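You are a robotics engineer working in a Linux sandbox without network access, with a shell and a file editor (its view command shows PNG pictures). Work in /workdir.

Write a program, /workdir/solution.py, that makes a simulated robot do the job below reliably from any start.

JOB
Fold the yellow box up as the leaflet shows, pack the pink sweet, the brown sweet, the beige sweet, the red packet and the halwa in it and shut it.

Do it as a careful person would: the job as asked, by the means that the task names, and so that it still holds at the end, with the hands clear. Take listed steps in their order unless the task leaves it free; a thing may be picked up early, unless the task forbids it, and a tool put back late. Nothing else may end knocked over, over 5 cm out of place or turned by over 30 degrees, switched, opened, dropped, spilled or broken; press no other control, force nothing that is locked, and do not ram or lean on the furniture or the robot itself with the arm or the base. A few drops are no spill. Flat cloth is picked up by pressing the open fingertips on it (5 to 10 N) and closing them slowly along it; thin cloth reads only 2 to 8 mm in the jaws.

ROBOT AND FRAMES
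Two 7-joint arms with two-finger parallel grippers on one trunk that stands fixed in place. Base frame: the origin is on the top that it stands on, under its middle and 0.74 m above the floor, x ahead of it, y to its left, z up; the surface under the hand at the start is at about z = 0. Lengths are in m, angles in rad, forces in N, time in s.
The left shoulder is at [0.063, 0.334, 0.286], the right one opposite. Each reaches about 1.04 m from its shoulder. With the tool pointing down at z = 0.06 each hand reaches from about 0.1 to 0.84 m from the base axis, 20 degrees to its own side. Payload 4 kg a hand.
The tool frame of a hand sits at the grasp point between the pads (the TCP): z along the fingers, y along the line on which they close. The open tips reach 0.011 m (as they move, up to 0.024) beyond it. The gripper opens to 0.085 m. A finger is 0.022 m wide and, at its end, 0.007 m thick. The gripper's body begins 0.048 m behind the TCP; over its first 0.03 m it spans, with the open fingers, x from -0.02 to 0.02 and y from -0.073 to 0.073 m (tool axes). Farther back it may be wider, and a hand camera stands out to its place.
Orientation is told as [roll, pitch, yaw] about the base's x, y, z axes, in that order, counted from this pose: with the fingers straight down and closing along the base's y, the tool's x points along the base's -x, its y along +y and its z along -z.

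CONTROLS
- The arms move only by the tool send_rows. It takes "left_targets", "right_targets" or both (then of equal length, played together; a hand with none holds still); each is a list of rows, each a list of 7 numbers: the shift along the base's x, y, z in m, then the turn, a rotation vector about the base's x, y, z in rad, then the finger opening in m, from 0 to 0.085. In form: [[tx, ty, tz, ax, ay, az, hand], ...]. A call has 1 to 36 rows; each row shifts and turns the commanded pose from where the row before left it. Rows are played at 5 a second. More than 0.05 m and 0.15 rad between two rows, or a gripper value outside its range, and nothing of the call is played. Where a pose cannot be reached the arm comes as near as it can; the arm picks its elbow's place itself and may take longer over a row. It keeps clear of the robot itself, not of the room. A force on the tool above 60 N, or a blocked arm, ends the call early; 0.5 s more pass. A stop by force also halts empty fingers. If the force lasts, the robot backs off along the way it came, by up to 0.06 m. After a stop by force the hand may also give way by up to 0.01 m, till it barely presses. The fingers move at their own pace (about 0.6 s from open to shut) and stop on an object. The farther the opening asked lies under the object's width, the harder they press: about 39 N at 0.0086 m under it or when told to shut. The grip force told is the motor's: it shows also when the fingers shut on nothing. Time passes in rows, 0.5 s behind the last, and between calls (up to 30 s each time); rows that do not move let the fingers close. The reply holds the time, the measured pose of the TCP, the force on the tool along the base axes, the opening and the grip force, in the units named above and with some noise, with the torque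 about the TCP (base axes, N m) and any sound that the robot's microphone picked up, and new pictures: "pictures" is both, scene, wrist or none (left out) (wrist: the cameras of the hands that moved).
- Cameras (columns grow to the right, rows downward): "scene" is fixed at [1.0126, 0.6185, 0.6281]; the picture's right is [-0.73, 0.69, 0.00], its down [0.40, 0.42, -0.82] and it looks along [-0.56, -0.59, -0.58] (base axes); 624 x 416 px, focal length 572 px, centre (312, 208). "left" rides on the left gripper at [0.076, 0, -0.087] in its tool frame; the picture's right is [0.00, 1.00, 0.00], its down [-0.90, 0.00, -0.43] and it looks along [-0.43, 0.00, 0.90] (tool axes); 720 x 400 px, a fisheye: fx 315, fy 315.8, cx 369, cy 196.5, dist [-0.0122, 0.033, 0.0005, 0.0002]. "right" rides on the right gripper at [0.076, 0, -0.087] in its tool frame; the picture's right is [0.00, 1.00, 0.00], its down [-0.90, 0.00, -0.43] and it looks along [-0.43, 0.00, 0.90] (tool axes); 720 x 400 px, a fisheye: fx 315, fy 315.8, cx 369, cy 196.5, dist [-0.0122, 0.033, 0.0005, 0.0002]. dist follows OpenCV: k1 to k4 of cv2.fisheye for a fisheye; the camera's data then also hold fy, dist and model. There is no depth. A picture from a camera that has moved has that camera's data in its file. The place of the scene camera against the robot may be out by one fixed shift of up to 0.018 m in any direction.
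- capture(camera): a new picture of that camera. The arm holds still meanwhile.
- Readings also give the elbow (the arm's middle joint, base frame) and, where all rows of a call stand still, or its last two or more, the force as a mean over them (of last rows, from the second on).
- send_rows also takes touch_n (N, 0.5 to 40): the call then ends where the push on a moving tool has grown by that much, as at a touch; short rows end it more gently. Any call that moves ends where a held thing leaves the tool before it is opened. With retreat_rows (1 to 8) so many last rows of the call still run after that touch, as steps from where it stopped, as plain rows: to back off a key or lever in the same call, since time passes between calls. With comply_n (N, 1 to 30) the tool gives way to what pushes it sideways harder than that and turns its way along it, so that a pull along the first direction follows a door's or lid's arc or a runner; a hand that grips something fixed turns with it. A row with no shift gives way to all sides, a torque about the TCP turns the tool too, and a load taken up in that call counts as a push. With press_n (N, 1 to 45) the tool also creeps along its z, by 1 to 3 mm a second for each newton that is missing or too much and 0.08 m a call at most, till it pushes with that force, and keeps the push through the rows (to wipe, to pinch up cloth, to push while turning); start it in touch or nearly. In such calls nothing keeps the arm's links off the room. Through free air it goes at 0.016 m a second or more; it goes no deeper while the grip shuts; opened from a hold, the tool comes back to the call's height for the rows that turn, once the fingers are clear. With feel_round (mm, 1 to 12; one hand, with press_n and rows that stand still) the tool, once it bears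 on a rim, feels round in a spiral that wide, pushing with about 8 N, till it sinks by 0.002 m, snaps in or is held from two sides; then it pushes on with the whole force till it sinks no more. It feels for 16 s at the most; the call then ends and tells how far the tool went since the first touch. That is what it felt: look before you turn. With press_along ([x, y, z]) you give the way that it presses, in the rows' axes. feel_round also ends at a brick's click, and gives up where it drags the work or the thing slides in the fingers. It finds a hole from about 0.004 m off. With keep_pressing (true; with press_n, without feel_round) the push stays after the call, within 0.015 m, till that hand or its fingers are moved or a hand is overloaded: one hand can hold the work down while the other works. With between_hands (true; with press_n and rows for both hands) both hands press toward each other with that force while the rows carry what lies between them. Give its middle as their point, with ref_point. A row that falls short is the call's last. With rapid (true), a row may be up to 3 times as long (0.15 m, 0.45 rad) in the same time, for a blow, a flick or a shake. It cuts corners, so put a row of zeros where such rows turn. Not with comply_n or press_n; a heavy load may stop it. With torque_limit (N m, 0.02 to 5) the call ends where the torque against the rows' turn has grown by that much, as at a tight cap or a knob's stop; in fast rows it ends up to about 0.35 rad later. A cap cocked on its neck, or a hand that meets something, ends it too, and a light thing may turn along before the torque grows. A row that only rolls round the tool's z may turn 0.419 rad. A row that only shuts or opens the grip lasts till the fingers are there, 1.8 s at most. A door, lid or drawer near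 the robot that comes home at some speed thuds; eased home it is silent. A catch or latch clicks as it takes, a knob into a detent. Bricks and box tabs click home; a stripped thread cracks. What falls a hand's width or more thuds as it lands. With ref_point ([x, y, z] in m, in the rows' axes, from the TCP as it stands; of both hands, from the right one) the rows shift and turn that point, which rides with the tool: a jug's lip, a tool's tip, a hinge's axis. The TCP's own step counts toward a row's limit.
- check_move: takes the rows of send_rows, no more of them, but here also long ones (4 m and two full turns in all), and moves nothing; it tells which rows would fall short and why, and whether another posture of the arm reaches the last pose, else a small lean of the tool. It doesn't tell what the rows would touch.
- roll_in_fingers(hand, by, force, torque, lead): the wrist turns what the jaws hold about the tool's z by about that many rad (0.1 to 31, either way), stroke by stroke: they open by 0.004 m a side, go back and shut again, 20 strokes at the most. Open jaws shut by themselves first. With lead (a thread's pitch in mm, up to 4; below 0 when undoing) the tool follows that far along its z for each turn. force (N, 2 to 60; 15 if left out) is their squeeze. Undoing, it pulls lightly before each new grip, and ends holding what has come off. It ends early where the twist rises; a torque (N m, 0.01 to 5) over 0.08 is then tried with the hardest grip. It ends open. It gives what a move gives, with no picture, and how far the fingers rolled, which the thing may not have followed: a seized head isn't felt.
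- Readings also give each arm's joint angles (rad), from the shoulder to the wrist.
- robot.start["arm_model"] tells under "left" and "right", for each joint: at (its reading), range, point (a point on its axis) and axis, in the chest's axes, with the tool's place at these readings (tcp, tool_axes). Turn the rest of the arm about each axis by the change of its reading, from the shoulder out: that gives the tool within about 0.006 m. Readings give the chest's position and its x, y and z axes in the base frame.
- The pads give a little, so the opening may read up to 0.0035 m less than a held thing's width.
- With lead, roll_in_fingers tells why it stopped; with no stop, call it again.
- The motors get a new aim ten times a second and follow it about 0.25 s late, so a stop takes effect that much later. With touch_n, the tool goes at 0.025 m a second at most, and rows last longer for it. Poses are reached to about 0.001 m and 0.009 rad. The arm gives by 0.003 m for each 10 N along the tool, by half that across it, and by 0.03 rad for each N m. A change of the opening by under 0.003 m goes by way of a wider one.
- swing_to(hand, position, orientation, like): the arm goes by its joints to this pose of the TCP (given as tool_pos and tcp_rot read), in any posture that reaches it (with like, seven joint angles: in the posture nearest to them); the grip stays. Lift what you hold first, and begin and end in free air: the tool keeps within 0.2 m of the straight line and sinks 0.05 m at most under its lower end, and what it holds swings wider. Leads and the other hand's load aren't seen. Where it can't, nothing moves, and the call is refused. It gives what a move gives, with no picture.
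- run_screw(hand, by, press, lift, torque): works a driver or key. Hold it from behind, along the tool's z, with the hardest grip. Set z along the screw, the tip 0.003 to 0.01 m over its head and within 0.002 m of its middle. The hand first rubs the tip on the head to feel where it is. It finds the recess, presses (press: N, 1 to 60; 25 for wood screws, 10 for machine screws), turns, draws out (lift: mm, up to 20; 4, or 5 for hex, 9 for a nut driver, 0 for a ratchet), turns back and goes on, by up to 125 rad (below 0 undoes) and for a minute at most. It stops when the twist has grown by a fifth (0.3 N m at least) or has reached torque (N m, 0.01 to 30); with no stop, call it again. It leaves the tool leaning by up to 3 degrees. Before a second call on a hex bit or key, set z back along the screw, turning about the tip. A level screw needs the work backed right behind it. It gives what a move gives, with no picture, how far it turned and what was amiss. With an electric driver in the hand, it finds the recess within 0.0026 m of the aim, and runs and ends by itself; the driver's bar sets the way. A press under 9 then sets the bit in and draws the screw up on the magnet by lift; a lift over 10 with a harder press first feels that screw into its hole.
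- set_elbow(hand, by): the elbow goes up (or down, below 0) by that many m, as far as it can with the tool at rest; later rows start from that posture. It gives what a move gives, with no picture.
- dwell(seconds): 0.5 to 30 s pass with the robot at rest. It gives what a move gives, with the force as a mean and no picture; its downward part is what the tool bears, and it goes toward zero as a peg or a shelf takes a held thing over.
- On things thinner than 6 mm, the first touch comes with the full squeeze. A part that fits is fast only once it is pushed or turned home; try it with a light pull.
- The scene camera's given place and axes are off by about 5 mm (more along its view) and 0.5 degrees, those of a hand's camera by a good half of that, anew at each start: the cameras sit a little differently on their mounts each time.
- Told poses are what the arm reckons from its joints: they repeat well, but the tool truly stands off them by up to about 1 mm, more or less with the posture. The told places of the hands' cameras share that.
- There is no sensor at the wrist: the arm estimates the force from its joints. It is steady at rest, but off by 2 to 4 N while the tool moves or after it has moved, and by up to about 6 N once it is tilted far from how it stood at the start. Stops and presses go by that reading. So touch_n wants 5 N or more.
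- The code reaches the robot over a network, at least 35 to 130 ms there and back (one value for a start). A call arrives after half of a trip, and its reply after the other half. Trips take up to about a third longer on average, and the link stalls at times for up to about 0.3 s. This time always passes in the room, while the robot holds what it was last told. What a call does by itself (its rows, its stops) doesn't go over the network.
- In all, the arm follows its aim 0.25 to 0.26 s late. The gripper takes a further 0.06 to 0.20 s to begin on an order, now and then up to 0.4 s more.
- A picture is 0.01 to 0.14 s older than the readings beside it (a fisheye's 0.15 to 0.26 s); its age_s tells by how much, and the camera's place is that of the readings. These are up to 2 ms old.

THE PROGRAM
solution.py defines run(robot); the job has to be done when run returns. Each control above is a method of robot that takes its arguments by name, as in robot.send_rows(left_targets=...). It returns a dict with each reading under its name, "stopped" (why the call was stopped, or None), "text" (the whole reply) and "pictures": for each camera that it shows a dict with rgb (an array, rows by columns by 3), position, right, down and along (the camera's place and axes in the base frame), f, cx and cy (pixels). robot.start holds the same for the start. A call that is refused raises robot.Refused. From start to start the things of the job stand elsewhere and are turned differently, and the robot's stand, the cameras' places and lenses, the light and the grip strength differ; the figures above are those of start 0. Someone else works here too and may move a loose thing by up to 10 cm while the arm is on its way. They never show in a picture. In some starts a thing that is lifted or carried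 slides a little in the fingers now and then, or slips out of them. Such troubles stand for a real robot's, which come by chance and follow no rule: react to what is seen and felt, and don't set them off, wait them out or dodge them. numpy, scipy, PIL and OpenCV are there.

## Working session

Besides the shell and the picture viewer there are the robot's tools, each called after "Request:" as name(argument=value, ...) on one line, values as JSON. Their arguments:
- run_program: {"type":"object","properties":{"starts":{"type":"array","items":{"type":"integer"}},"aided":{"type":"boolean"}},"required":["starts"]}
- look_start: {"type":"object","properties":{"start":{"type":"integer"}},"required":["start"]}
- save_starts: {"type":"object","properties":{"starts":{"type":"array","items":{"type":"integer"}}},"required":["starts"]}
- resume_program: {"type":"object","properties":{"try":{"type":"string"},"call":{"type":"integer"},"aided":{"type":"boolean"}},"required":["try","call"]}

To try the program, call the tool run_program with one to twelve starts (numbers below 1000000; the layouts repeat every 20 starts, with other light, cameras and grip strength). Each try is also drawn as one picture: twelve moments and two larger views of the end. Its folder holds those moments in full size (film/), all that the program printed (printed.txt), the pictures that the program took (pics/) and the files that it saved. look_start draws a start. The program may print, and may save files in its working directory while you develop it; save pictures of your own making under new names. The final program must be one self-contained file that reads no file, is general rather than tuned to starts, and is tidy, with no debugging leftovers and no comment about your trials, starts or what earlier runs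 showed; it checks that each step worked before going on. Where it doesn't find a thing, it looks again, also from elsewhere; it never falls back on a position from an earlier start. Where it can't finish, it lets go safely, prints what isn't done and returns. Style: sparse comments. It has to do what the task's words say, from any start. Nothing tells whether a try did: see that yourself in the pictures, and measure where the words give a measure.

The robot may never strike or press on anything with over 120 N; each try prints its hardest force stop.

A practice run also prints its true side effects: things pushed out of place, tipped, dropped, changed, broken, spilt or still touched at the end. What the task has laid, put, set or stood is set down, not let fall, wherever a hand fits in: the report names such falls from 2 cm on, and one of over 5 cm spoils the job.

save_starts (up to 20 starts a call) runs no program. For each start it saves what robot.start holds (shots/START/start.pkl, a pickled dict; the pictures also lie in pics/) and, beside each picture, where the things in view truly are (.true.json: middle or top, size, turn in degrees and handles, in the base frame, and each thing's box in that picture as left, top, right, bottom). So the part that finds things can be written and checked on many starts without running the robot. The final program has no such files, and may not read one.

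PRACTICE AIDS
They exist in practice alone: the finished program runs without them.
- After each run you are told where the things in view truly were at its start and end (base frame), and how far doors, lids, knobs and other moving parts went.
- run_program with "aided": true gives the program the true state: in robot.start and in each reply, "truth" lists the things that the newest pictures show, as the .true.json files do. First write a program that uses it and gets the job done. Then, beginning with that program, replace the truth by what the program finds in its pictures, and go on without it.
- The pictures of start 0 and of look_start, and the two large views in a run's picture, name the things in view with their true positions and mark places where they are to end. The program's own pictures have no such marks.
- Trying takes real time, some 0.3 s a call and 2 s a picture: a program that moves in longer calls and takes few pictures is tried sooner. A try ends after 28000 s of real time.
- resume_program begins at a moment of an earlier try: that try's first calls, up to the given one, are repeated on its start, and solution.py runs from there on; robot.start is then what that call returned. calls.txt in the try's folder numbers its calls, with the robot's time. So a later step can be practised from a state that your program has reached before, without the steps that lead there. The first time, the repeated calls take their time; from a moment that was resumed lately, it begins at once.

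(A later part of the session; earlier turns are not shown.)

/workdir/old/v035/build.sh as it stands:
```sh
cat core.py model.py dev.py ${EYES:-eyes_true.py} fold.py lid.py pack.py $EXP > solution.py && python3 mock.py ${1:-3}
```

Request:
run_program(starts=[22,28,21,37,26,33], aided=true)

```text
start 22: the program ran to its end; ended at 645 s after 319 calls; force stops 0; side effects: sweet box lid is still touched; picture: runs/036_start22/film.png
truly, at the start (base frame, m): yellow box middle [0.575, 0.099, 0.002], turned -36.0 degrees; sweet middle [0.558, 0.49, 0.014], turned 180.0 degrees; yellow box inside top [0.576, 0.101, 0.003], turned -36.0 degrees; sweet middle [0.463, 0.49, 0.014], turned 180.0 degrees; sweet middle [0.368, 0.49, 0.013], turned 180.0 degrees; red packet middle [0.416, 0.572, 0.014], turned 180.0 degrees; halwa middle [0.516, 0.572, 0.015], turned 90.0 degrees; sweet box leaflet middle [0.268, 0.014, 0.133], turned 75.0 degrees; sweet tray middle [0.466, 0.532, 0.005], turned 90.0 degrees; yellow box left front ear middle [0.414, 0.084, 0.002], turned to -0.0 degrees (shut 90.0, open 0.0); yellow box inner wall middle [0.48, -0.03, 0.002], turned to -0.0 degrees (shut 90.0, open 0.0); yellow box wall top middle [0.496, -0.008, 0.002], turned to -0.0 degrees (shut 90.0, open 0.0); yellow box front wall middle [0.512, 0.014, 0.002], turned to -0.0 degrees (shut 90.0, open 0.0); yellow box left back ear middle [0.54, 0.256, 0.002], turned to 0.0 degrees (shut 90.0, open 0.0); yellow box left side middle [0.477, 0.171, 0.002], turned to 0.0 degrees (shut 90.0, open 0.0); yellow box left lid wing middle [0.609, 0.334, 0.002], turned to 0.0 degrees (shut 90.0, open 0.0)
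truly, at the end (base frame, m): yellow box middle [0.577, -0.053, 0.002], turned -180.0 degrees; yellow box inside top [0.577, -0.055, 0.003], turned -180.0 degrees; yellow box back wall middle [0.577, -0.136, 0.026], turned to 87.5 degrees (shut 90.0, open 0.0); yellow box lid middle [0.577, -0.06, 0.049], turned to 93.2 degrees (shut 90.0, open 0.0); yellow box left back ear middle [0.647, -0.131, 0.026], turned to 89.4 degrees (shut 90.0, open 0.0); yellow box left lid wing middle [0.665, -0.057, 0.03], turned to 101.1 degrees (shut 90.0, open 0.0); yellow box right side middle [0.48, -0.053, 0.026], turned to 89.3 degrees (shut 90.0, open 0.0); yellow box left side middle [0.674, -0.053, 0.026], turned to 89.3 degrees (shut 90.0, open 0.0); yellow box wall top middle [0.576, 0.026, 0.05], turned to 81.2 degrees (shut 90.0, open 0.0); yellow box lid flap middle [0.577, 0.017, 0.028], turned to 86.5 degrees (shut 90.0, open 0.0); yellow box inner wall middle [0.577, 0.022, 0.027], turned to 97.8 degrees (shut 90.0, open 0.0); yellow box front wall middle [0.576, 0.029, 0.026], turned to 89.5 degrees (shut 90.0, open 0.0); sweet box leaflet middle [0.268, 0.014, 0.133], turned 75.0 degrees
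truly, parts that move: yellow box left front ear turns from 90 (shut) to 0 (open) degrees: -0 at the start, -66.7 to 140.8 on the way, 89.6 at the end; yellow box inner wall turns from 90 (shut) to 0 (open) degrees: -0 at the start, -0.4 to 143.4 on the way, 97.8 at the end; yellow box wall top turns from 90 (shut) to 0 (open) degrees: -0 at the start, -0 to 86.2 on the way, 81.2 at the end; yellow box front wall turns from 90 (shut) to 0 (open) degrees: -0 at the start, -0.3 to 90.6 on the way, 89.5 at the end; yellow box left back ear turns from 90 (shut) to 0 (open) degrees: 0 at the start, -66.6 to 144.4 on the way, 89.4 at the end; yellow box left side turns from 90 (shut) to 0 (open) degrees: 0 at the start, 0 to 157.3 on the way, 89.3 at the end; yellow box left lid wing turns from 90 (shut) to 0 (open) degrees: 0 at the start, 0 to 172 on the way, 101.1 at the end; yellow box right front ear turns from 90 (shut) to 0 (open) degrees: -0 at the start, -54.1 to 140.9 on the way, 89.6 at the end

start 28: the program ran to its end; ended at 578 s after 291 calls; force stops 0; side effects: sweet box lid is still touched; picture: runs/036_start28/film.png
truly, at the start (base frame, m): yellow box middle [0.551, 0.004, 0.002], turned -151.0 degrees; sweet middle [0.476, 0.461, 0.014], turned -76.0 degrees; yellow box inside top [0.552, 0.003, 0.003], turned -151.0 degrees; sweet middle [0.498, 0.368, 0.014], turned -76.0 degrees; sweet middle [0.52, 0.276, 0.013], turned -76.0 degrees; red packet middle [0.429, 0.303, 0.014], turned -76.0 degrees; halwa middle [0.406, 0.401, 0.015], turned -166.0 degrees; sweet box leaflet middle [0.259, -0.05, 0.133], turned 97.0 degrees; yellow box right front ear middle [0.393, 0.041, 0.002], turned to -0.0 degrees (shut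 90.0, open 0.0); yellow box right side middle [0.445, -0.054, 0.002], turned to 0.0 degrees (shut 90.0, open 0.0); sweet tray middle [0.456, 0.361, 0.005], turned -166.0 degrees; yellow box front wall middle [0.5, 0.097, 0.002], turned to -0.0 degrees (shut 90.0, open 0.0); yellow box wall top middle [0.487, 0.121, 0.002], turned to -0.0 degrees (shut 90.0, open 0.0); yellow box inner wall middle [0.474, 0.145, 0.002], turned to -0.0 degrees (shut 90.0, open 0.0); yellow box right back ear middle [0.496, -0.146, 0.002], turned to 0.0 degrees (shut 90.0, open 0.0); yellow box back wall middle [0.601, -0.089, 0.002], turned to -0.0 degrees (shut 90.0, open 0.0)
truly, at the end (base frame, m): yellow box middle [0.575, -0.051, 0.002], turned -180.0 degrees; yellow box inside top [0.575, -0.053, 0.003], turned -180.0 degrees; yellow box back wall middle [0.576, -0.134, 0.026], turned to 87.5 degrees (shut 90.0, open 0.0); yellow box lid middle [0.575, -0.058, 0.05], turned to 92.4 degrees (shut 90.0, open 0.0); yellow box left back ear middle [0.645, -0.129, 0.026], turned to 89.4 degrees (shut 90.0, open 0.0); yellow box left lid wing middle [0.664, -0.054, 0.032], turned to 101.1 degrees (shut 90.0, open 0.0); yellow box left side middle [0.672, -0.05, 0.026], turned to 89.2 degrees (shut 90.0, open 0.0); yellow box right side middle [0.478, -0.052, 0.026], turned to 89.2 degrees (shut 90.0, open 0.0); yellow box wall top middle [0.575, 0.028, 0.05], turned to 82.4 degrees (shut 90.0, open 0.0); yellow box lid flap middle [0.575, 0.019, 0.03], turned to 87.2 degrees (shut 90.0, open 0.0); yellow box inner wall middle [0.575, 0.024, 0.027], turned to 96.6 degrees (shut 90.0, open 0.0); yellow box front wall middle [0.575, 0.031, 0.026], turned to 89.4 degrees (shut 90.0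, open 0.0); sweet box leaflet middle [0.259, -0.05, 0.133], turned 97.0 degrees; cross boom middle [0.58, 0.03, -0.231], turned -90.0 degrees; sweet tray middle [0.456, 0.361, 0.005], turned -166.0 degrees
truly, parts that move: yellow box right front ear turns from 90 (shut) to 0 (open) degrees: -0 at the start, -67.7 to 144.7 on the way, 89.6 at the end; yellow box right side turns from 90 (shut) to 0 (open) degrees: 0 at the start, 0 to 157.5 on the way, 89.2 at the end; yellow box front wall turns from 90 (shut) to 0 (open) degrees: -0 at the start, -0.3 to 91.3 on the way, 89.4 at the end; yellow box wall top turns from 90 (shut) to 0 (open) degrees: -0 at the start, -2 to 87.7 on the way, 82.4 at the end; yellow box inner wall turns from 90 (shut) to 0 (open) degrees: -0 at the start, -0.4 to 144.8 on the way, 96.6 at the end; yellow box right back ear turns from 90 (shut) to 0 (open) degrees: 0 at the start, -67.7 to 144.7 on the way, 89.6 at the end; yellow box back wall turns from 90 (shut) to 0 (open) degrees: -0 at the start, -0.2 to 90 on the way, 87.5 at the end; yellow box right lid wing turns from 90 (shut) to 0 (open) degrees: 0 at the start, 0 to 172 on the way, 101.1 at the end

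start 21: the program ran to its end; ended at 585 s after 280 calls; force stops 0; side effects: sweet box lid is still touched; picture: runs/036_start21/film.png
truly, at the start (base frame, m): yellow box middle [0.553, -0.084, 0.002], turned -152.0 degrees; sweet middle [0.465, 0.377, 0.014], turned 179.0 degrees; yellow box inside top [0.554, -0.086, 0.003], turned -152.0 degrees; sweet middle [0.37, 0.378, 0.014], turned 179.0 degrees; sweet middle [0.275, 0.38, 0.013], turned 179.0 degrees; red packet middle [0.324, 0.461, 0.014], turned 179.0 degrees; halwa middle [0.424, 0.459, 0.015], turned 89.0 degrees; sweet box leaflet middle [0.265, -0.082, 0.133], turned 97.0 degrees; sweet tray middle [0.373, 0.42, 0.005], turned 89.0 degrees; yellow box right front ear middle [0.396, -0.046, 0.002], turned to -0.0 degrees (shut 90.0, open 0.0); yellow box inner wall middle [0.479, 0.057, 0.002], turned to -0.0 degrees (shut 90.0, open 0.0); yellow box wall top middle [0.491, 0.033, 0.002], turned to -0.0 degrees (shut 90.0, open 0.0); yellow box front wall middle [0.504, 0.009, 0.002], turned to -0.0 degrees (shut 90.0, open 0.0); yellow box right side middle [0.446, -0.141, 0.002], turned to 0.0 degrees (shut 90.0, open 0.0); yellow box left front ear middle [0.61, 0.067, 0.002], turned to -0.0 degrees (shut 90.0, open 0.0); yellow box right back ear middle [0.496, -0.234, 0.002], turned to 0.0 degrees (shut 90.0, open 0.0)
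truly, at the end (base frame, m): yellow box middle [0.573, -0.056, 0.002], turned -179.0 degrees; yellow box inside top [0.573, -0.058, 0.003], turned -179.0 degrees; yellow box back wall middle [0.574, -0.139, 0.026], turned to 87.5 degrees (shut 90.0, open 0.0); yellow box lid middle [0.573, -0.063, 0.048], turned to 93.9 degrees (shut 90.0, open 0.0); yellow box left back ear middle [0.644, -0.134, 0.026], turned to 89.4 degrees (shut 90.0, open 0.0); yellow box left lid wing middle [0.662, -0.059, 0.029], turned to 100.5 degrees (shut 90.0, open 0.0); yellow box right side middle [0.477, -0.057, 0.026], turned to 89.5 degrees (shut 90.0, open 0.0); yellow box left side middle [0.67, -0.055, 0.026], turned to 89.5 degrees (shut 90.0, open 0.0); yellow box wall top middle [0.572, 0.022, 0.05], turned to 79.4 degrees (shut 90.0, open 0.0); yellow box lid flap middle [0.572, 0.014, 0.026], turned to 85.8 degrees (shut 90.0, open 0.0); yellow box inner wall middle [0.572, 0.019, 0.027], turned to 99.6 degrees (shut 90.0, open 0.0); yellow box front wall middle [0.572, 0.026, 0.026], turned to 89.5 degrees (shut 90.0, open 0.0); sweet box leaflet middle [0.265, -0.082, 0.133], turned 97.0 degrees; sweet tray middle [0.373, 0.42, 0.005], turned 89.0 degrees
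truly, parts that move: yellow box right front ear turns from 90 (shut) to 0 (open) degrees: -0 at the start, -57.1 to 144 on the way, 89.6 at the end; yellow box inner wall turns from 90 (shut) to 0 (open) degrees: -0 at the start, -0.5 to 146.8 on the way, 99.6 at the end; yellow box wall top turns from 90 (shut) to 0 (open) degrees: -0 at the start, -0 to 85.8 on the way, 79.4 at the end; yellow box front wall turns from 90 (shut) to 0 (open) degrees: -0 at the start, -0.3 to 90.8 on the way, 89.5 at the end; yellow box right side turns from 90 (shut) to 0 (open) degrees: 0 at the start, 0 to 154.3 on the way, 89.5 at the end; yellow box left front ear turns from 90 (shut) to 0 (open) degrees: -0 at the start, -64.4 to 146.8 on the way, 89.6 at the end; yellow box right back ear turns from 90 (shut) to 0 (open) degrees: 0 at the start, -57.1 to 138.3 on the way, 89.1 at the end; yellow box back wall turns from 90 (shut) to 0 (open) degrees: -0 at the start, -0.1 to 87.7 on the way, 87.5 at the end

start 37: the program ran to its end; ended at 575 s after 280 calls; force stops 0; side effects: none; picture: runs/036_start37/film.png
truly, at the start (base frame, m): yellow box middle [0.597, -0.001, 0.002], turned 173.0 degrees; sweet middle [0.47, 0.512, 0.014], turned -27.0 degrees; yellow box inside top [0.597, -0.003, 0.003], turned 173.0 degrees; sweet middle [0.555, 0.469, 0.014], turned -27.0 degrees; sweet middle [0.64, 0.426, 0.013], turned -27.0 degrees; red packet middle [0.56, 0.375, 0.014], turned -27.0 degrees; halwa middle [0.471, 0.419, 0.015], turned -117.0 degrees; sweet box leaflet middle [0.263, 0.019, 0.133], turned 86.0 degrees; yellow box right side middle [0.478, 0.014, 0.002], turned to 0.0 degrees (shut 90.0, open 0.0); sweet tray middle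 [0.533, 0.433, 0.005], turned -117.0 degrees; yellow box right front ear middle [0.491, 0.12, 0.002], turned to -0.0 degrees (shut 90.0, open 0.0); yellow box right back ear middle [0.465, -0.091, 0.002], turned to 0.0 degrees (shut 90.0, open 0.0); yellow box front wall middle [0.61, 0.104, 0.002], turned to -0.0 degrees (shut 90.0, open 0.0); yellow box wall top middle [0.614, 0.131, 0.002], turned to -0.0 degrees (shut 90.0, open 0.0); yellow box right lid wing middle [0.462, -0.195, 0.002], turned to 0.0 degrees (shut 90.0, open 0.0); yellow box back wall middle [0.584, -0.106, 0.002], turned to -0.0 degrees (shut 90.0, open 0.0)
truly, at the end (base frame, m): yellow box middle [0.577, -0.051, 0.002], turned -179.0 degrees; yellow box inside top [0.577, -0.052, 0.003], turned -179.0 degrees; yellow box back wall middle [0.578, -0.133, 0.026], turned to 87.5 degrees (shut 90.0, open 0.0); yellow box wall top middle [0.576, 0.028, 0.05], turned to 81.7 degrees (shut 90.0, open 0.0); yellow box left back ear middle [0.648, -0.128, 0.026], turned to 89.5 degrees (shut 90.0, open 0.0); yellow box front wall middle [0.576, 0.031, 0.026], turned to 89.5 degrees (shut 90.0, open 0.0); yellow box inner wall middle [0.576, 0.024, 0.027], turned to 97.3 degrees (shut 90.0, open 0.0); yellow box lid flap middle [0.576, 0.02, 0.026], turned to 85.9 degrees (shut 90.0, open 0.0); yellow box lid middle [0.577, -0.058, 0.048], turned to 93.9 degrees (shut 90.0, open 0.0); yellow box left lid wing middle [0.666, -0.054, 0.029], turned to 100.8 degrees (shut 90.0, open 0.0); yellow box right side middle [0.48, -0.052, 0.026], turned to 89.5 degrees (shut 90.0, open 0.0); yellow box left side middle [0.674, -0.049, 0.026], turned to 89.5 degrees (shut 90.0, open 0.0); sweet box leaflet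 middle [0.263, 0.019, 0.133], turned 86.0 degrees; sweet tray middle [0.533, 0.433, 0.005], turned -117.0 degrees
truly, parts that move: yellow box right side turns from 90 (shut) to 0 (open) degrees: 0 at the start, 0 to 155 on the way, 89.5 at the end; yellow box right front ear turns from 90 (shut) to 0 (open) degrees: -0 at the start, -59.7 to 143.9 on the way, 89.6 at the end; yellow box right back ear turns from 90 (shut) to 0 (open) degrees: 0 at the start, -59.7 to 144.9 on the way, 89.5 at the end; yellow box front wall turns from 90 (shut) to 0 (open) degrees: -0 at the start, -0.3 to 90.8 on the way, 89.5 at the end; yellow box wall top turns from 90 (shut) to 0 (open) degrees: -0 at the start, -0 to 86.8 on the way, 81.7 at the end; yellow box right lid wing turns from 90 (shut) to 0 (open) degrees: 0 at the start, 0 to 172 on the way, 100.8 at the end; yellow box back wall turns from 90 (shut) to 0 (open) degrees: -0 at the start, -0.2 to 90 on the way, 87.5 at the end; yellow box lid turns from 90 (shut) to 0 (open) degrees: 0 at the start, -0.2 to 93.9 on the way, 93.9 at the end

start 26: the program ran to its end; ended at 304 s after 136 calls; force stops 0; side effects: none; picture: runs/036_start26/film.png
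truly, at the start (base frame, m): yellow box middle [0.54, -0.09, 0.002], turned -170.0 degrees; sweet middle [0.55, 0.163, 0.014], turned 104.0 degrees; yellow box inside top [0.54, -0.091, 0.003], turned -170.0 degrees; sweet middle [0.527, 0.255, 0.014], turned 104.0 degrees; sweet middle [0.503, 0.347, 0.013], turned 104.0 degrees; red packet middle [0.594, 0.321, 0.014], turned 104.0 degrees; halwa middle [0.619, 0.224, 0.015], turned 14.0 degrees; yellow box right side middle [0.421, -0.11, 0.002], turned to 0.0 degrees (shut 90.0, open 0.0); yellow box right front ear middle [0.403, -0.004, 0.002], turned to -0.0 degrees (shut 90.0, open 0.0); yellow box front wall middle [0.522, 0.015, 0.002], turned to -0.0 degrees (shut 90.0, open 0.0); sweet tray middle [0.568, 0.263, 0.005], turned 14.0 degrees; yellow box wall top middle [0.518, 0.042, 0.002], turned to -0.0 degrees (shut 90.0, open 0.0); yellow box inner wall middle [0.513, 0.068, 0.002], turned to -0.0 degrees (shut 90.0, open 0.0); yellow box right back ear middle [0.439, -0.214, 0.002], turned to 0.0 degrees (shut 90.0, open 0.0); sweet box leaflet middle [0.235, -0.19, 0.133], turned 92.0 degrees; yellow box back wall middle [0.558, -0.194, 0.002], turned to -0.0 degrees (shut 90.0, open 0.0)
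truly, at the end (base frame, m): yellow box middle [0.575, -0.14, 0.002], turned -178.0 degrees; sweet middle [0.55, 0.163, 0.014], turned 104.0 degrees; yellow box inside top [0.575, -0.142, 0.003], turned -178.0 degrees; sweet middle [0.527, 0.255, 0.014], turned 104.0 degrees; sweet middle [0.503, 0.347, 0.013], turned 104.0 degrees; red packet middle [0.594, 0.321, 0.014], turned 104.0 degrees; halwa middle [0.619, 0.224, 0.015], turned 14.0 degrees; yellow box right lid wing middle [0.472, -0.353, 0.002], turned to 0.6 degrees (shut 90.0, open 0.0); yellow box right back ear middle [0.509, -0.224, 0.025], turned to 83.5 degrees (shut 90.0, open 0.0); yellow box inner wall middle [0.572, -0.043, 0.06], turned to 85.9 degrees (shut 90.0, open 0.0); yellow box wall top middle [0.571, -0.027, 0.042], turned to 1.5 degrees (shut 90.0, open 0.0); yellow box lid middle [0.582, -0.346, 0.002], turned to 0.1 degrees (shut 90.0, open 0.0); yellow box back wall middle [0.579, -0.246, 0.002], turned to -0.1 degrees (shut 90.0, open 0.0); yellow box right front ear middle [0.505, -0.063, 0.025], turned to 87.8 degrees (shut 90.0, open 0.0); yellow box front wall middle [0.572, -0.043, 0.021], turned to 51.8 degrees (shut 90.0, open 0.0); yellow box right side middle [0.479, -0.143, 0.026], turned to 90.6 degrees (shut 90.0, open 0.0)
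truly, parts that move: yellow box right side turns from 90 (shut) to 0 (open) degrees: 0 at the start, 0 to 156.6 on the way, 90.6 at the end; yellow box right front ear turns from 90 (shut) to 0 (open) degrees: -0 at the start, -64.8 to 145.3 on the way, 87.8 at the end; yellow box front wall turns from 90 (shut) to 0 (open) degrees: -0 at the start, -0.3 to 90.6 on the way, 51.8 at the end; yellow box wall top turns from 90 (shut) to 0 (open) degrees: -0 at the start, -1.8 to 10.5 on the way, 1.5 at the end; yellow box inner wall turns from 90 (shut) to 0 (open) degrees: -0 at the start, -0.6 to 146.3 on the way, 85.9 at the end; yellow box right back ear turns from 90 (shut) to 0 (open) degrees: 0 at the start, -64.7 to 146.5 on the way, 83.5 at the end; yellow box back wall turns from 90 (shut) to 0 (open) degrees: -0 at the start, -0.1 to 0.3 on the way, -0.1 at the end; yellow box lid turns from 90 (shut) to 0 (open) degrees: 0 at the start, -0.2 to 0.1 on the way, 0.1 at the end
Not done: the tabs do not click home

start 33: the program ran to its end; ended at 573 s after 280 calls; force stops 0; side effects: none; picture: runs/036_start33/film.png
truly, at the start (base frame, m): yellow box middle [0.564, 0.013, 0.002], turned 152.0 degrees; sweet middle [0.621, 0.271, 0.014], turned -179.0 degrees; yellow box inside top [0.563, 0.011, 0.003], turned 152.0 degrees; sweet middle [0.526, 0.27, 0.014], turned -179.0 degrees; sweet middle [0.431, 0.269, 0.013], turned -179.0 degrees; red packet middle [0.478, 0.351, 0.014], turned -179.0 degrees; halwa middle [0.578, 0.353, 0.015], turned 91.0 degrees; sweet box leaflet middle [0.248, -0.042, 0.133], turned 75.0 degrees; yellow box right back ear middle [0.408, -0.023, 0.002], turned to 0.0 degrees (shut 90.0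, open 0.0); yellow box right lid wing middle [0.367, -0.119, 0.002], turned to 0.0 degrees (shut 90.0, open 0.0); yellow box right side middle [0.458, 0.07, 0.002], turned to 0.0 degrees (shut 90.0, open 0.0); yellow box back wall middle [0.514, -0.08, 0.002], turned to -0.0 degrees (shut 90.0, open 0.0); yellow box lid middle [0.466, -0.169, 0.002], turned to 0.0 degrees (shut 90.0, open 0.0); yellow box right front ear middle [0.509, 0.165, 0.002], turned to -0.0 degrees (shut 90.0, open 0.0); sweet tray middle [0.528, 0.312, 0.005], turned 91.0 degrees; yellow box lid flap middle [0.42, -0.253, 0.002], turned to 0.0 degrees (shut 90.0, open 0.0)
truly, at the end (base frame, m): yellow box inside top [0.574, -0.051, 0.003], turned -179.0 degrees; yellow box back wall middle [0.575, -0.132, 0.026], turned to 88.7 degrees (shut 90.0, open 0.0); yellow box wall top middle [0.574, 0.029, 0.05], turned to 80.8 degrees (shut 90.0, open 0.0); yellow box left back ear middle [0.645, -0.127, 0.026], turned to 89.5 degrees (shut 90.0, open 0.0); yellow box front wall middle [0.574, 0.032, 0.026], turned to 89.5 degrees (shut 90.0, open 0.0); yellow box inner wall middle [0.574, 0.025, 0.027], turned to 98.2 degrees (shut 90.0, open 0.0); yellow box lid flap middle [0.574, 0.021, 0.027], turned to 87.7 degrees (shut 90.0, open 0.0); yellow box lid middle [0.574, -0.056, 0.048], turned to 92.2 degrees (shut 90.0, open 0.0); yellow box left lid wing middle [0.663, -0.052, 0.03], turned to 101.4 degrees (shut 90.0, open 0.0); yellow box right side middle [0.478, -0.05, 0.026], turned to 89.3 degrees (shut 90.0, open 0.0); yellow box left side middle [0.671, -0.049, 0.026], turned to 89.3 degrees (shut 90.0, open 0.0); sweet tray middle [0.528, 0.312, 0.005], turned 91.0 degrees;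 sweet box leaflet middle [0.248, -0.042, 0.133], turned 75.0 degrees; cross boom middle [0.58, 0.03, -0.231], turned -90.0 degrees
truly, parts that move: yellow box right back ear turns from 90 (shut) to 0 (open) degrees: 0 at the start, -63.1 to 141.6 on the way, 90 at the end; yellow box right lid wing turns from 90 (shut) to 0 (open) degrees: 0 at the start, 0 to 172 on the way, 101.3 at the end; yellow box right side turns from 90 (shut) to 0 (open) degrees: 0 at the start, 0 to 156.1 on the way, 89.3 at the end; yellow box back wall turns from 90 (shut) to 0 (open) degrees: -0 at the start, -0.2 to 90.5 on the way, 88.7 at the end; yellow box lid turns from 90 (shut) to 0 (open) degrees: 0 at the start, -0.3 to 92.2 on the way, 92.2 at the end; yellow box right front ear turns from 90 (shut) to 0 (open) degrees: -0 at the start, -63.1 to 147.2 on the way, 89.6 at the end; yellow box lid flap turns from 90 (shut) to 0 (open) degrees: 0 at the start, 0 to 107.2 on the way, 87.7 at the end; yellow box left lid wing turns from 90 (shut) to 0 (open) degrees: 0 at the start, 0 to 172 on the way, 101.4 at the end
```

```bash
cd /workdir && ls && wc -l *.py && cat build.sh lg.sh && ls runs | tail -20
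```

```text
build.sh
core.py
dev.py
deveyes.py
exp.py
exp_007.py
exp_008.py
exp_013.py
eyes_true.py
fitc.py
fold.py
itemdata.py
lg.sh
lib0.py
lid.py
mock.py
model.py
old
pack.py
pics
runs
shape.py
sheet.py
shots
sight.py
solution.py
start0
t_c.py
t_cal.py
t_fol.py
t_h.py
t_it.py
things.py
tools.py
v
   215 core.py
    57 dev.py
    44 deveyes.py
    12 exp.py
    79 exp_007.py
    30 exp_008.py
    30 exp_013.py
    26 eyes_true.py
    24 fitc.py
   318 fold.py
    18 itemdata.py
    59 lib0.py
   135 lid.py
    44 mock.py
   109 model.py
   161 pack.py
    29 shape.py
    10 sheet.py
   145 sight.py
  1267 solution.py
    24 t_c.py
    34 t_cal.py
    21 t_fol.py
    12 t_h.py
    11 t_it.py
    83 things.py
    28 tools.py
  3025 total
cat core.py model.py sight.py things.py dev.py deveyes.py fold.py lid.py pack.py $EXP > solution.py && python3 mock.py ${1:-3}
# compact log view: lg.sh run [from-pattern] [width]
sed -n "/${2:-.}/,\$p" runs/$1/log.txt | sed -E 's/ +/ /g; s/\[ /[/g; s/ w0\.0//g; s/; the commanded pose.*//; s/stopped in row/STOP/' | cut -c1-${3:-170}
031_start11
032_start11
033_start11
034_start11
035_start21
035_start22
035_start25
035_start26
035_start27
035_start28
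035_start29
035_start34
035_start37
035_start39
036_start21
036_start22
036_start26
036_start28
036_start33
036_start37
```

```bash
cd /workdir && cat core.py model.py
```

```text
from collections import namedtuple

import cv2
import numpy as np
from scipy.optimize import least_squares
from scipy.spatial.transform import Rotation

rad, deg = np.radians, np.degrees
X, Y, Z = np.eye(3)
DOWN = np.diag([-1.0, 1.0, -1.0])
HANDS = ('left', 'right')
TIP = 0.0238
YAW_MID = rad(-145)
SHOULDER = {'left': np.array([0.063, 0.334, 0.286]), 'right': np.array([0.063, -0.334, 0.286])}
WRIST_TO_TIP, REACH = 0.333, (0.25, 0.69)
COMPLIANCE = np.array([[0.69, 0, 0.25], [0, 0.95, 0], [0.25, 0, 0.67]]) / 1000


def turn(vec):
    return Rotation.from_rotvec(vec).as_matrix()


def rotvec(matrix):
    return Rotation.from_matrix(matrix).as_rotvec()


def wrap(angle, mid=0.0):
    return (angle - mid + np.pi) % (2 * np.pi) - np.pi + mid


def unit(v):
    return np.asarray(v, float) / np.linalg.norm(v, axis=-1, keepdims=True)


def attitude(yaw, lean_x=0.0, lean_y=0.0):
    """Tool axes for a yaw and a lean of the wrist toward +x and +y, in degrees."""
    return turn(rad([-lean_y, lean_x, 0])) @ turn(Z * rad(yaw)) @ DOWN


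def split(axes):
    """Tilt (a rotation vector) and yaw of the tool, the yaw within the wrist's range."""
    side = np.cross(-Z, axes[:, 2])
    tilt = side / max(np.linalg.norm(side), 1e-9) * np.arccos(np.clip(-axes[2, 2], -1, 1))
    flat = turn(-tilt) @ axes
    return tilt, wrap(np.arctan2(-flat[0, 1], flat[1, 1]), YAW_MID)


def tip_length(opening):
    return np.interp(opening, [0, 0.02, 0.04, 0.06, 0.085], [TIP, 0.0234, 0.0216, 0.0182, 0.011])


class Pose:
    def __init__(self, pos, axes, opening):
        self.pos, self.axes, self.opening = np.array(pos, float), axes, float(opening)

    def shifted(self, by):
        return Pose(self.pos + by, self.axes, self.opening)

    def opened(self, opening):
        return Pose(self.pos, self.axes, opening)

    def above(self, height):
        return self.shifted(Z * max(0, height - self.tip()[2]))

    def tip(self, x=0.0, y=0.0):
        return self.pos + self.axes @ [x, y, tip_length(self.opening)]


def give(hand, pos, force):
    """How far beyond a contact the arm must aim to press on it with this force."""
    out = unit((pos - SHOULDER[hand]) * [1, 1, 0])
    basis = np.array([out, np.cross(Z, out), Z])
    beyond = basis.T @ COMPLIANCE @ basis @ force
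    return beyond * min(1, 0.029 / (np.linalg.norm(beyond) + 1e-9))


def pressing(hand, pose, force):
    return pose.shifted(give(hand, pose.pos, force))


def in_reach(hand, pose):
    """Leans the tool about its tip where the arm would be too stretched or too folded."""
    tip, axes = pose.tip(), pose.axes
    for _ in range(3):
        home = SHOULDER[hand] - (tip - WRIST_TO_TIP * axes[:, 2])
        excess = np.linalg.norm(home) - np.clip(np.linalg.norm(home), *REACH)
        axes = turn(unit(np.cross(-axes[:, 2], home)) * excess / WRIST_TO_TIP) @ axes
    return Pose(tip - axes[:, 2] * tip_length(pose.opening), axes, pose.opening)


def against(pose, normal):
    """Backs the shut fingertips off along a surface's normal till they only touch it."""
    return pose.shifted(normal * (np.abs(normal @ pose.axes[:, :2]) @ [0.011, 0.007]))


def between(a, b, step=0.04, swing=0.13):
    (tilt_a, yaw_a), (tilt_b, yaw_b) = split(a.axes), split(b.axes)
    angle = np.hypot(np.linalg.norm(tilt_b - tilt_a), yaw_b - yaw_a)
    n = int(max(1, np.ceil(np.linalg.norm(b.pos - a.pos) / step), np.ceil(angle / swing)))
    while True:
        poses = [Pose(a.pos + t * (b.pos - a.pos),
                      turn(tilt_a + t * (tilt_b - tilt_a)) @ turn(Z * (yaw_a + t * (yaw_b - yaw_a))) @ DOWN,
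                      a.opening + t * (b.opening - a.opening)) for t in np.arange(1, n + 1) / n]
        if all(np.linalg.norm(rotvec(q.axes @ p.axes.T)) < 0.148 for p, q in zip([a] + poses, poses)):
            return poses
        n += 1


class Arms:
    def __init__(self, robot):
        self.robot, self.reply, self.aim, self.clicks = robot, robot.start, {}, 0
        for hand in HANDS:
            self.aim[hand] = self.pose(hand)

    def pose(self, hand):
        axes = Rotation.from_euler('xyz', self.reply[hand + '_tcp_rot']).as_matrix() @ DOWN
        return Pose(self.reply[hand + '_tool_pos'], axes, np.clip(self.width(hand), 0, 0.085))

    def width(self, hand):
        return self.reply[hand + '_grip_width']

    def force(self, hand):
        return np.array(self.reply[hand + '_force'])

    def resync(self, hand):
        self.aim[hand] = self.pose(hand).opened(self.aim[hand].opening)

    def trim(self, hand):
        """In free air, takes out any offset that a pose out of reach has left between the aim and the tool."""
        if np.linalg.norm(self.lag(hand)) > 0.0025 or np.linalg.norm(rotvec(self.pose(hand).axes @ self.aim[hand].axes.T)) > 0.03:
            self.resync(hand)

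    def path(self, hand, poses, step=0.04):
        rows, last = [], self.aim[hand]
        for pose in poses:
            rows += between(last, pose, step)
            last = pose
        return rows

    def move(self, step=0.04, left=None, right=None, **options):
        """Takes each hand through its poses; gives the reason if the motion was stopped."""
        paths = {h: self.path(h, p, step) for h, p in zip(HANDS, (left, right)) if p}
        count = max(map(len, paths.values()))
        for first in range(0, count, 36):
            targets = {}
            for hand, poses in paths.items():
                rows = targets[hand + '_targets'] = []
                for i in range(first, min(count, first + 36)):
                    a, b = self.aim[hand], poses[min(i, len(poses) - 1)]
                    rows.append([*map(float, b.pos - a.pos), *map(float, rotvec(b.axes @ a.axes.T)), b.opening])
                    self.aim[hand] = b
            self.reply = self.robot.send_rows(**targets, **options)
            self.clicks += self.reply['text'].count('click')
            trace(self, paths, options)
            stop = self.reply['stopped'] or ('out of reach' if 'out of reach' in self.reply['text'] else None)
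            if stop:
                for hand in HANDS:
                    if hand in paths or np.linalg.norm(self.force(hand)) < 700 * np.linalg.norm(self.lag(hand)):
                        self.resync(hand)
                return stop

    def go(self, hand, *poses, **options):
        return self.move(**{hand: poses}, **options)

    def insist(self, hand, *poses, **options):
        """Goes on to the last pose after the false alarms that squeezed card sets off, which slacken both arms."""
        other = HANDS[hand == 'left']
        held = self.aim[other]
        for _ in range(5):
            stop = self.go(hand, *poses, **options)
            if not stop or 'left the tool' not in stop:
                return stop
            if self.aim[other] is not held:
                self.go(other, held, step=0.012)
            poses = poses[-1:]

    def rise(self, hand, height):
        """The way up till the fingertips are at this height, first easing off whatever they press on."""
        here, lag = self.aim[hand], self.lag(hand)
        eased = between(here, here.shifted(lag), 0.012) if np.linalg.norm(lag) > 0.004 else [here]
        return eased + [in_reach(hand, eased[-1].above(height))]

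    def over(self, hand, pose, height):
        return self.rise(hand, height) + [in_reach(hand, pose.above(height)), pose.shifted(Z * 0.012), pose]

    def lag(self, hand):
        return self.pose(hand).pos - self.aim[hand].pos

    def swing(self, hand, pose, like):
        angles = Rotation.from_matrix(pose.axes @ DOWN).as_euler('xyz')
        self.reply = self.robot.swing_to(hand=hand, position=list(map(float, pose.pos)),
                                         orientation=list(map(float, angles)), like=like)
        self.resync(hand)


class Frame:
    """A level frame under a thing's middle. The box's x points to its far side, its y to its front wall."""

    def __init__(self, x, y, yaw, z=0.0):
        self.put(x, y, yaw, z)

    def put(self, x, y, yaw, z=0.0):
        self.origin, self.yaw = np.array([x, y, z]), yaw
        self.axes = turn(Z * yaw)

    def world(self, point):
        return self.origin + np.asarray(point, float) @ self.axes.T

    def local(self, point):
        return (np.asarray(point, float) - self.origin) @ self.axes

    def tool(self, point, axes, opening=0.0, x=0.0, y=0.0):
        """The pose that brings the fingertips, or a corner (x, y) of them, to a point of the box."""
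        axes = self.axes @ axes
        return Pose(self.world(point) - axes @ [x, y, tip_length(opening)], axes, opening)


SIDE_X, FRONT_Y, EAR_Y, WING_X, INNER_Y, LID_END = 0.0965, 0.0815, 0.0785, 0.0926, 0.136, -0.283
CARD, HINGE_Z, WALL, INNER, TAB, LID, TUCK = 0.003, 0.0015, 0.048, 0.047, 0.003, 0.1537, 0.038
SIDES = {1: 'far', -1: 'near'}

Kind = namedtuple('Kind', 'width length height colour place')
ITEMS = {'pink sweet': Kind(0.04, 0.07, 0.02, (198, 115, 118), (0.054, -0.032)),
         'brown sweet': Kind(0.04, 0.07, 0.02, (144, 84, 44), (0, -0.032)),
         'beige sweet': Kind(0.04, 0.07, 0.018, (184, 140, 76), (-0.054, -0.032)),
         'red packet': Kind(0.066, 0.046, 0.02, (154, 42, 34), (0.038, 0.038)),
         'halwa': Kind(0.051, 0.051, 0.021, (210, 121, 27), (-0.04, 0.038))}
LABEL, TRAY_Z = (222, 203, 169), 0.004


class Failed(Exception):
    pass


def cutting_plan():
    """Each panel's parent and its outline on the flat blank, in mm; the first two corners span its crease."""
    def strip(x0, y0, x1, y1):
        return [(-x0, y0), (x0, y0), (x1, y1), (-x1, y1)]

    plan = {'floor': (None, strip(96.5, -81.5, 96.5, 81.5)),
            'front wall': ('floor', strip(96, 81.5, 96, 129.3)),
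            'wall top': ('front wall', strip(93, 129.3, 93, 136.3)),
            'inner wall': ('wall top', strip(93, 136.3, 90.6, 183)),
            'back wall': ('floor', strip(96, -81.5, 96, -129.3)),
            'lid': ('back wall', strip(92.6, -129.3, 92.6, -283)),
            'flap': ('lid', strip(86.7, -283, 75.5, -321))}
    for sign, side in SIDES.items():
        for name, parent, outline in (
                ('side', 'floor', [(96.5, -78.5), (96.5, 78.5), (144, 78.5), (144, -78.5)]),
                ('front ear', side + ' side', [(98, 78.5), (142, 78.5), (142, 119), (131.5, 138.4), (98, 138.4)]),
                ('back ear', side + ' side', [(98, -78.5), (142, -78.5), (142, -113), (132, -132.4), (98, -132.4)]),
                ('tab', 'inner wall', [(34, 183), (70, 183), (68, 186), (36, 186)]),
                ('wing', 'lid', [(92.6, -273.5), (92.6, -133.5), (103, -139), (117, -153), (131, -177), (131, -259.3)])):
            plan[f'{side} {name}'] = parent, [(sign * x, y) for x, y in outline]
    return {name: (parent, np.c_[np.array(outline) / 1000, np.full(len(outline), HINGE_Z)])
            for name, (parent, outline) in plan.items()}


PLAN = cutting_plan()
PANELS = list(PLAN)


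class Box(Frame):
    def __init__(self):
        super().__init__(0.55, 0, 0)
        self.angle = dict.fromkeys(PANELS, 0.0)

    def state(self, **angles):
        return np.array([*self.origin[:2], self.yaw, *rad(list({**self.angle, **angles}.values()))])

    def adopt(self, state):
        self.put(*state[:2], wrap(state[2]))
        self.angle = dict(zip(PANELS, deg(state[3:])))


class Card:
    """The blank as jointed slabs. A state is x, y, yaw and the creases' angles."""

    def __init__(self):
        self.planes = np.tile([0, 0, 1, CARD], (len(PLAN), 8, 1))
        self.planes[:, 1] = [0, 0, -1, 0]
        self.cut = np.zeros(self.planes.shape[:2], bool)
        owner, rim, tangent = [], [], []
        for i, (name, (_, outline)) in enumerate(PLAN.items()):
            creases = [other[:2] for child, (parent, other) in PLAN.items() if name in (child, parent) and 'tab' not in child]
            for j, (a, b) in enumerate(zip(outline, np.roll(outline, -1, 0))):
                out = unit(np.cross(b - a, Z))
                out *= np.sign(out @ (a - outline.mean(0)))
                self.planes[i, j + 2] = [*out, out @ a]
                self.cut[i, j + 2] = not any(np.allclose((crease - a) @ out, 0) for crease in creases)
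                count = round(np.linalg.norm(b - a) / 0.007)
                rim += [a + (k + 0.5) / count * (b - a) + Z * face for k in range(count) for face in (-CARD / 2, CARD / 2)]
                owner += [i] * 2 * count
                tangent += [unit(b - a)] * 2 * count
        self.owner, self.rim, self.tangent = np.array(owner), np.array(rim), np.array(tangent)
        self.hinges = np.cross(Z, self.planes[:, 2, :3])

    def fold(self, state, camera):
        """The turn and the shift that take each panel from the flat blank into a camera's axes."""
        position, axes = camera
        turns, shifts = turn(self.hinges * state[3:, None]), np.zeros((len(PLAN), 3))
        turns[0], shifts[0] = axes.T @ turn(Z * state[2]), ([*state[:2], 0] - position) @ axes
        for i, (parent, outline) in list(enumerate(PLAN.values()))[1:]:
            j = PANELS.index(parent)
            shifts[i] = shifts[j] + turns[j] @ (outline[0] - turns[i] @ outline[0])
            turns[i] = turns[j] @ turns[i]
        return turns, shifts

    def rays(self, folded, chosen=slice(None)):
        turns, shifts = (part[self.owner[chosen]] for part in folded)
        return unit(np.einsum('nij,nj->ni', turns, self.rim[chosen]) + shifts)

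    def looks_yellow(self, folded, rays):
        """Whether each ray first meets a face of the card, and not a cut edge or the room."""
        normals = np.einsum('pij,pkj->pki', folded[0], self.planes[..., :3])
        offsets = self.planes[..., 3] + np.einsum('pki,pi->pk', normals, folded[1])
        nearness = (normals / (offsets[..., None] + 1e-12)).astype(np.float32) @ rays.T.astype(np.float32)
        facing = offsets < 0
        leave = nearness.max(1, initial=0, where=~facing[..., None])
        face = nearness.min(1, initial=1e6, where=(facing & ~self.cut)[..., None])
        enter = np.minimum(face, nearness.min(1, initial=1e6, where=(facing & self.cut)[..., None]))
        enter[enter <= leave] = 0
        first = enter.argmax(0), np.arange(len(rays))
        return (enter[first] > 0) & (enter[first] == face[first])
```

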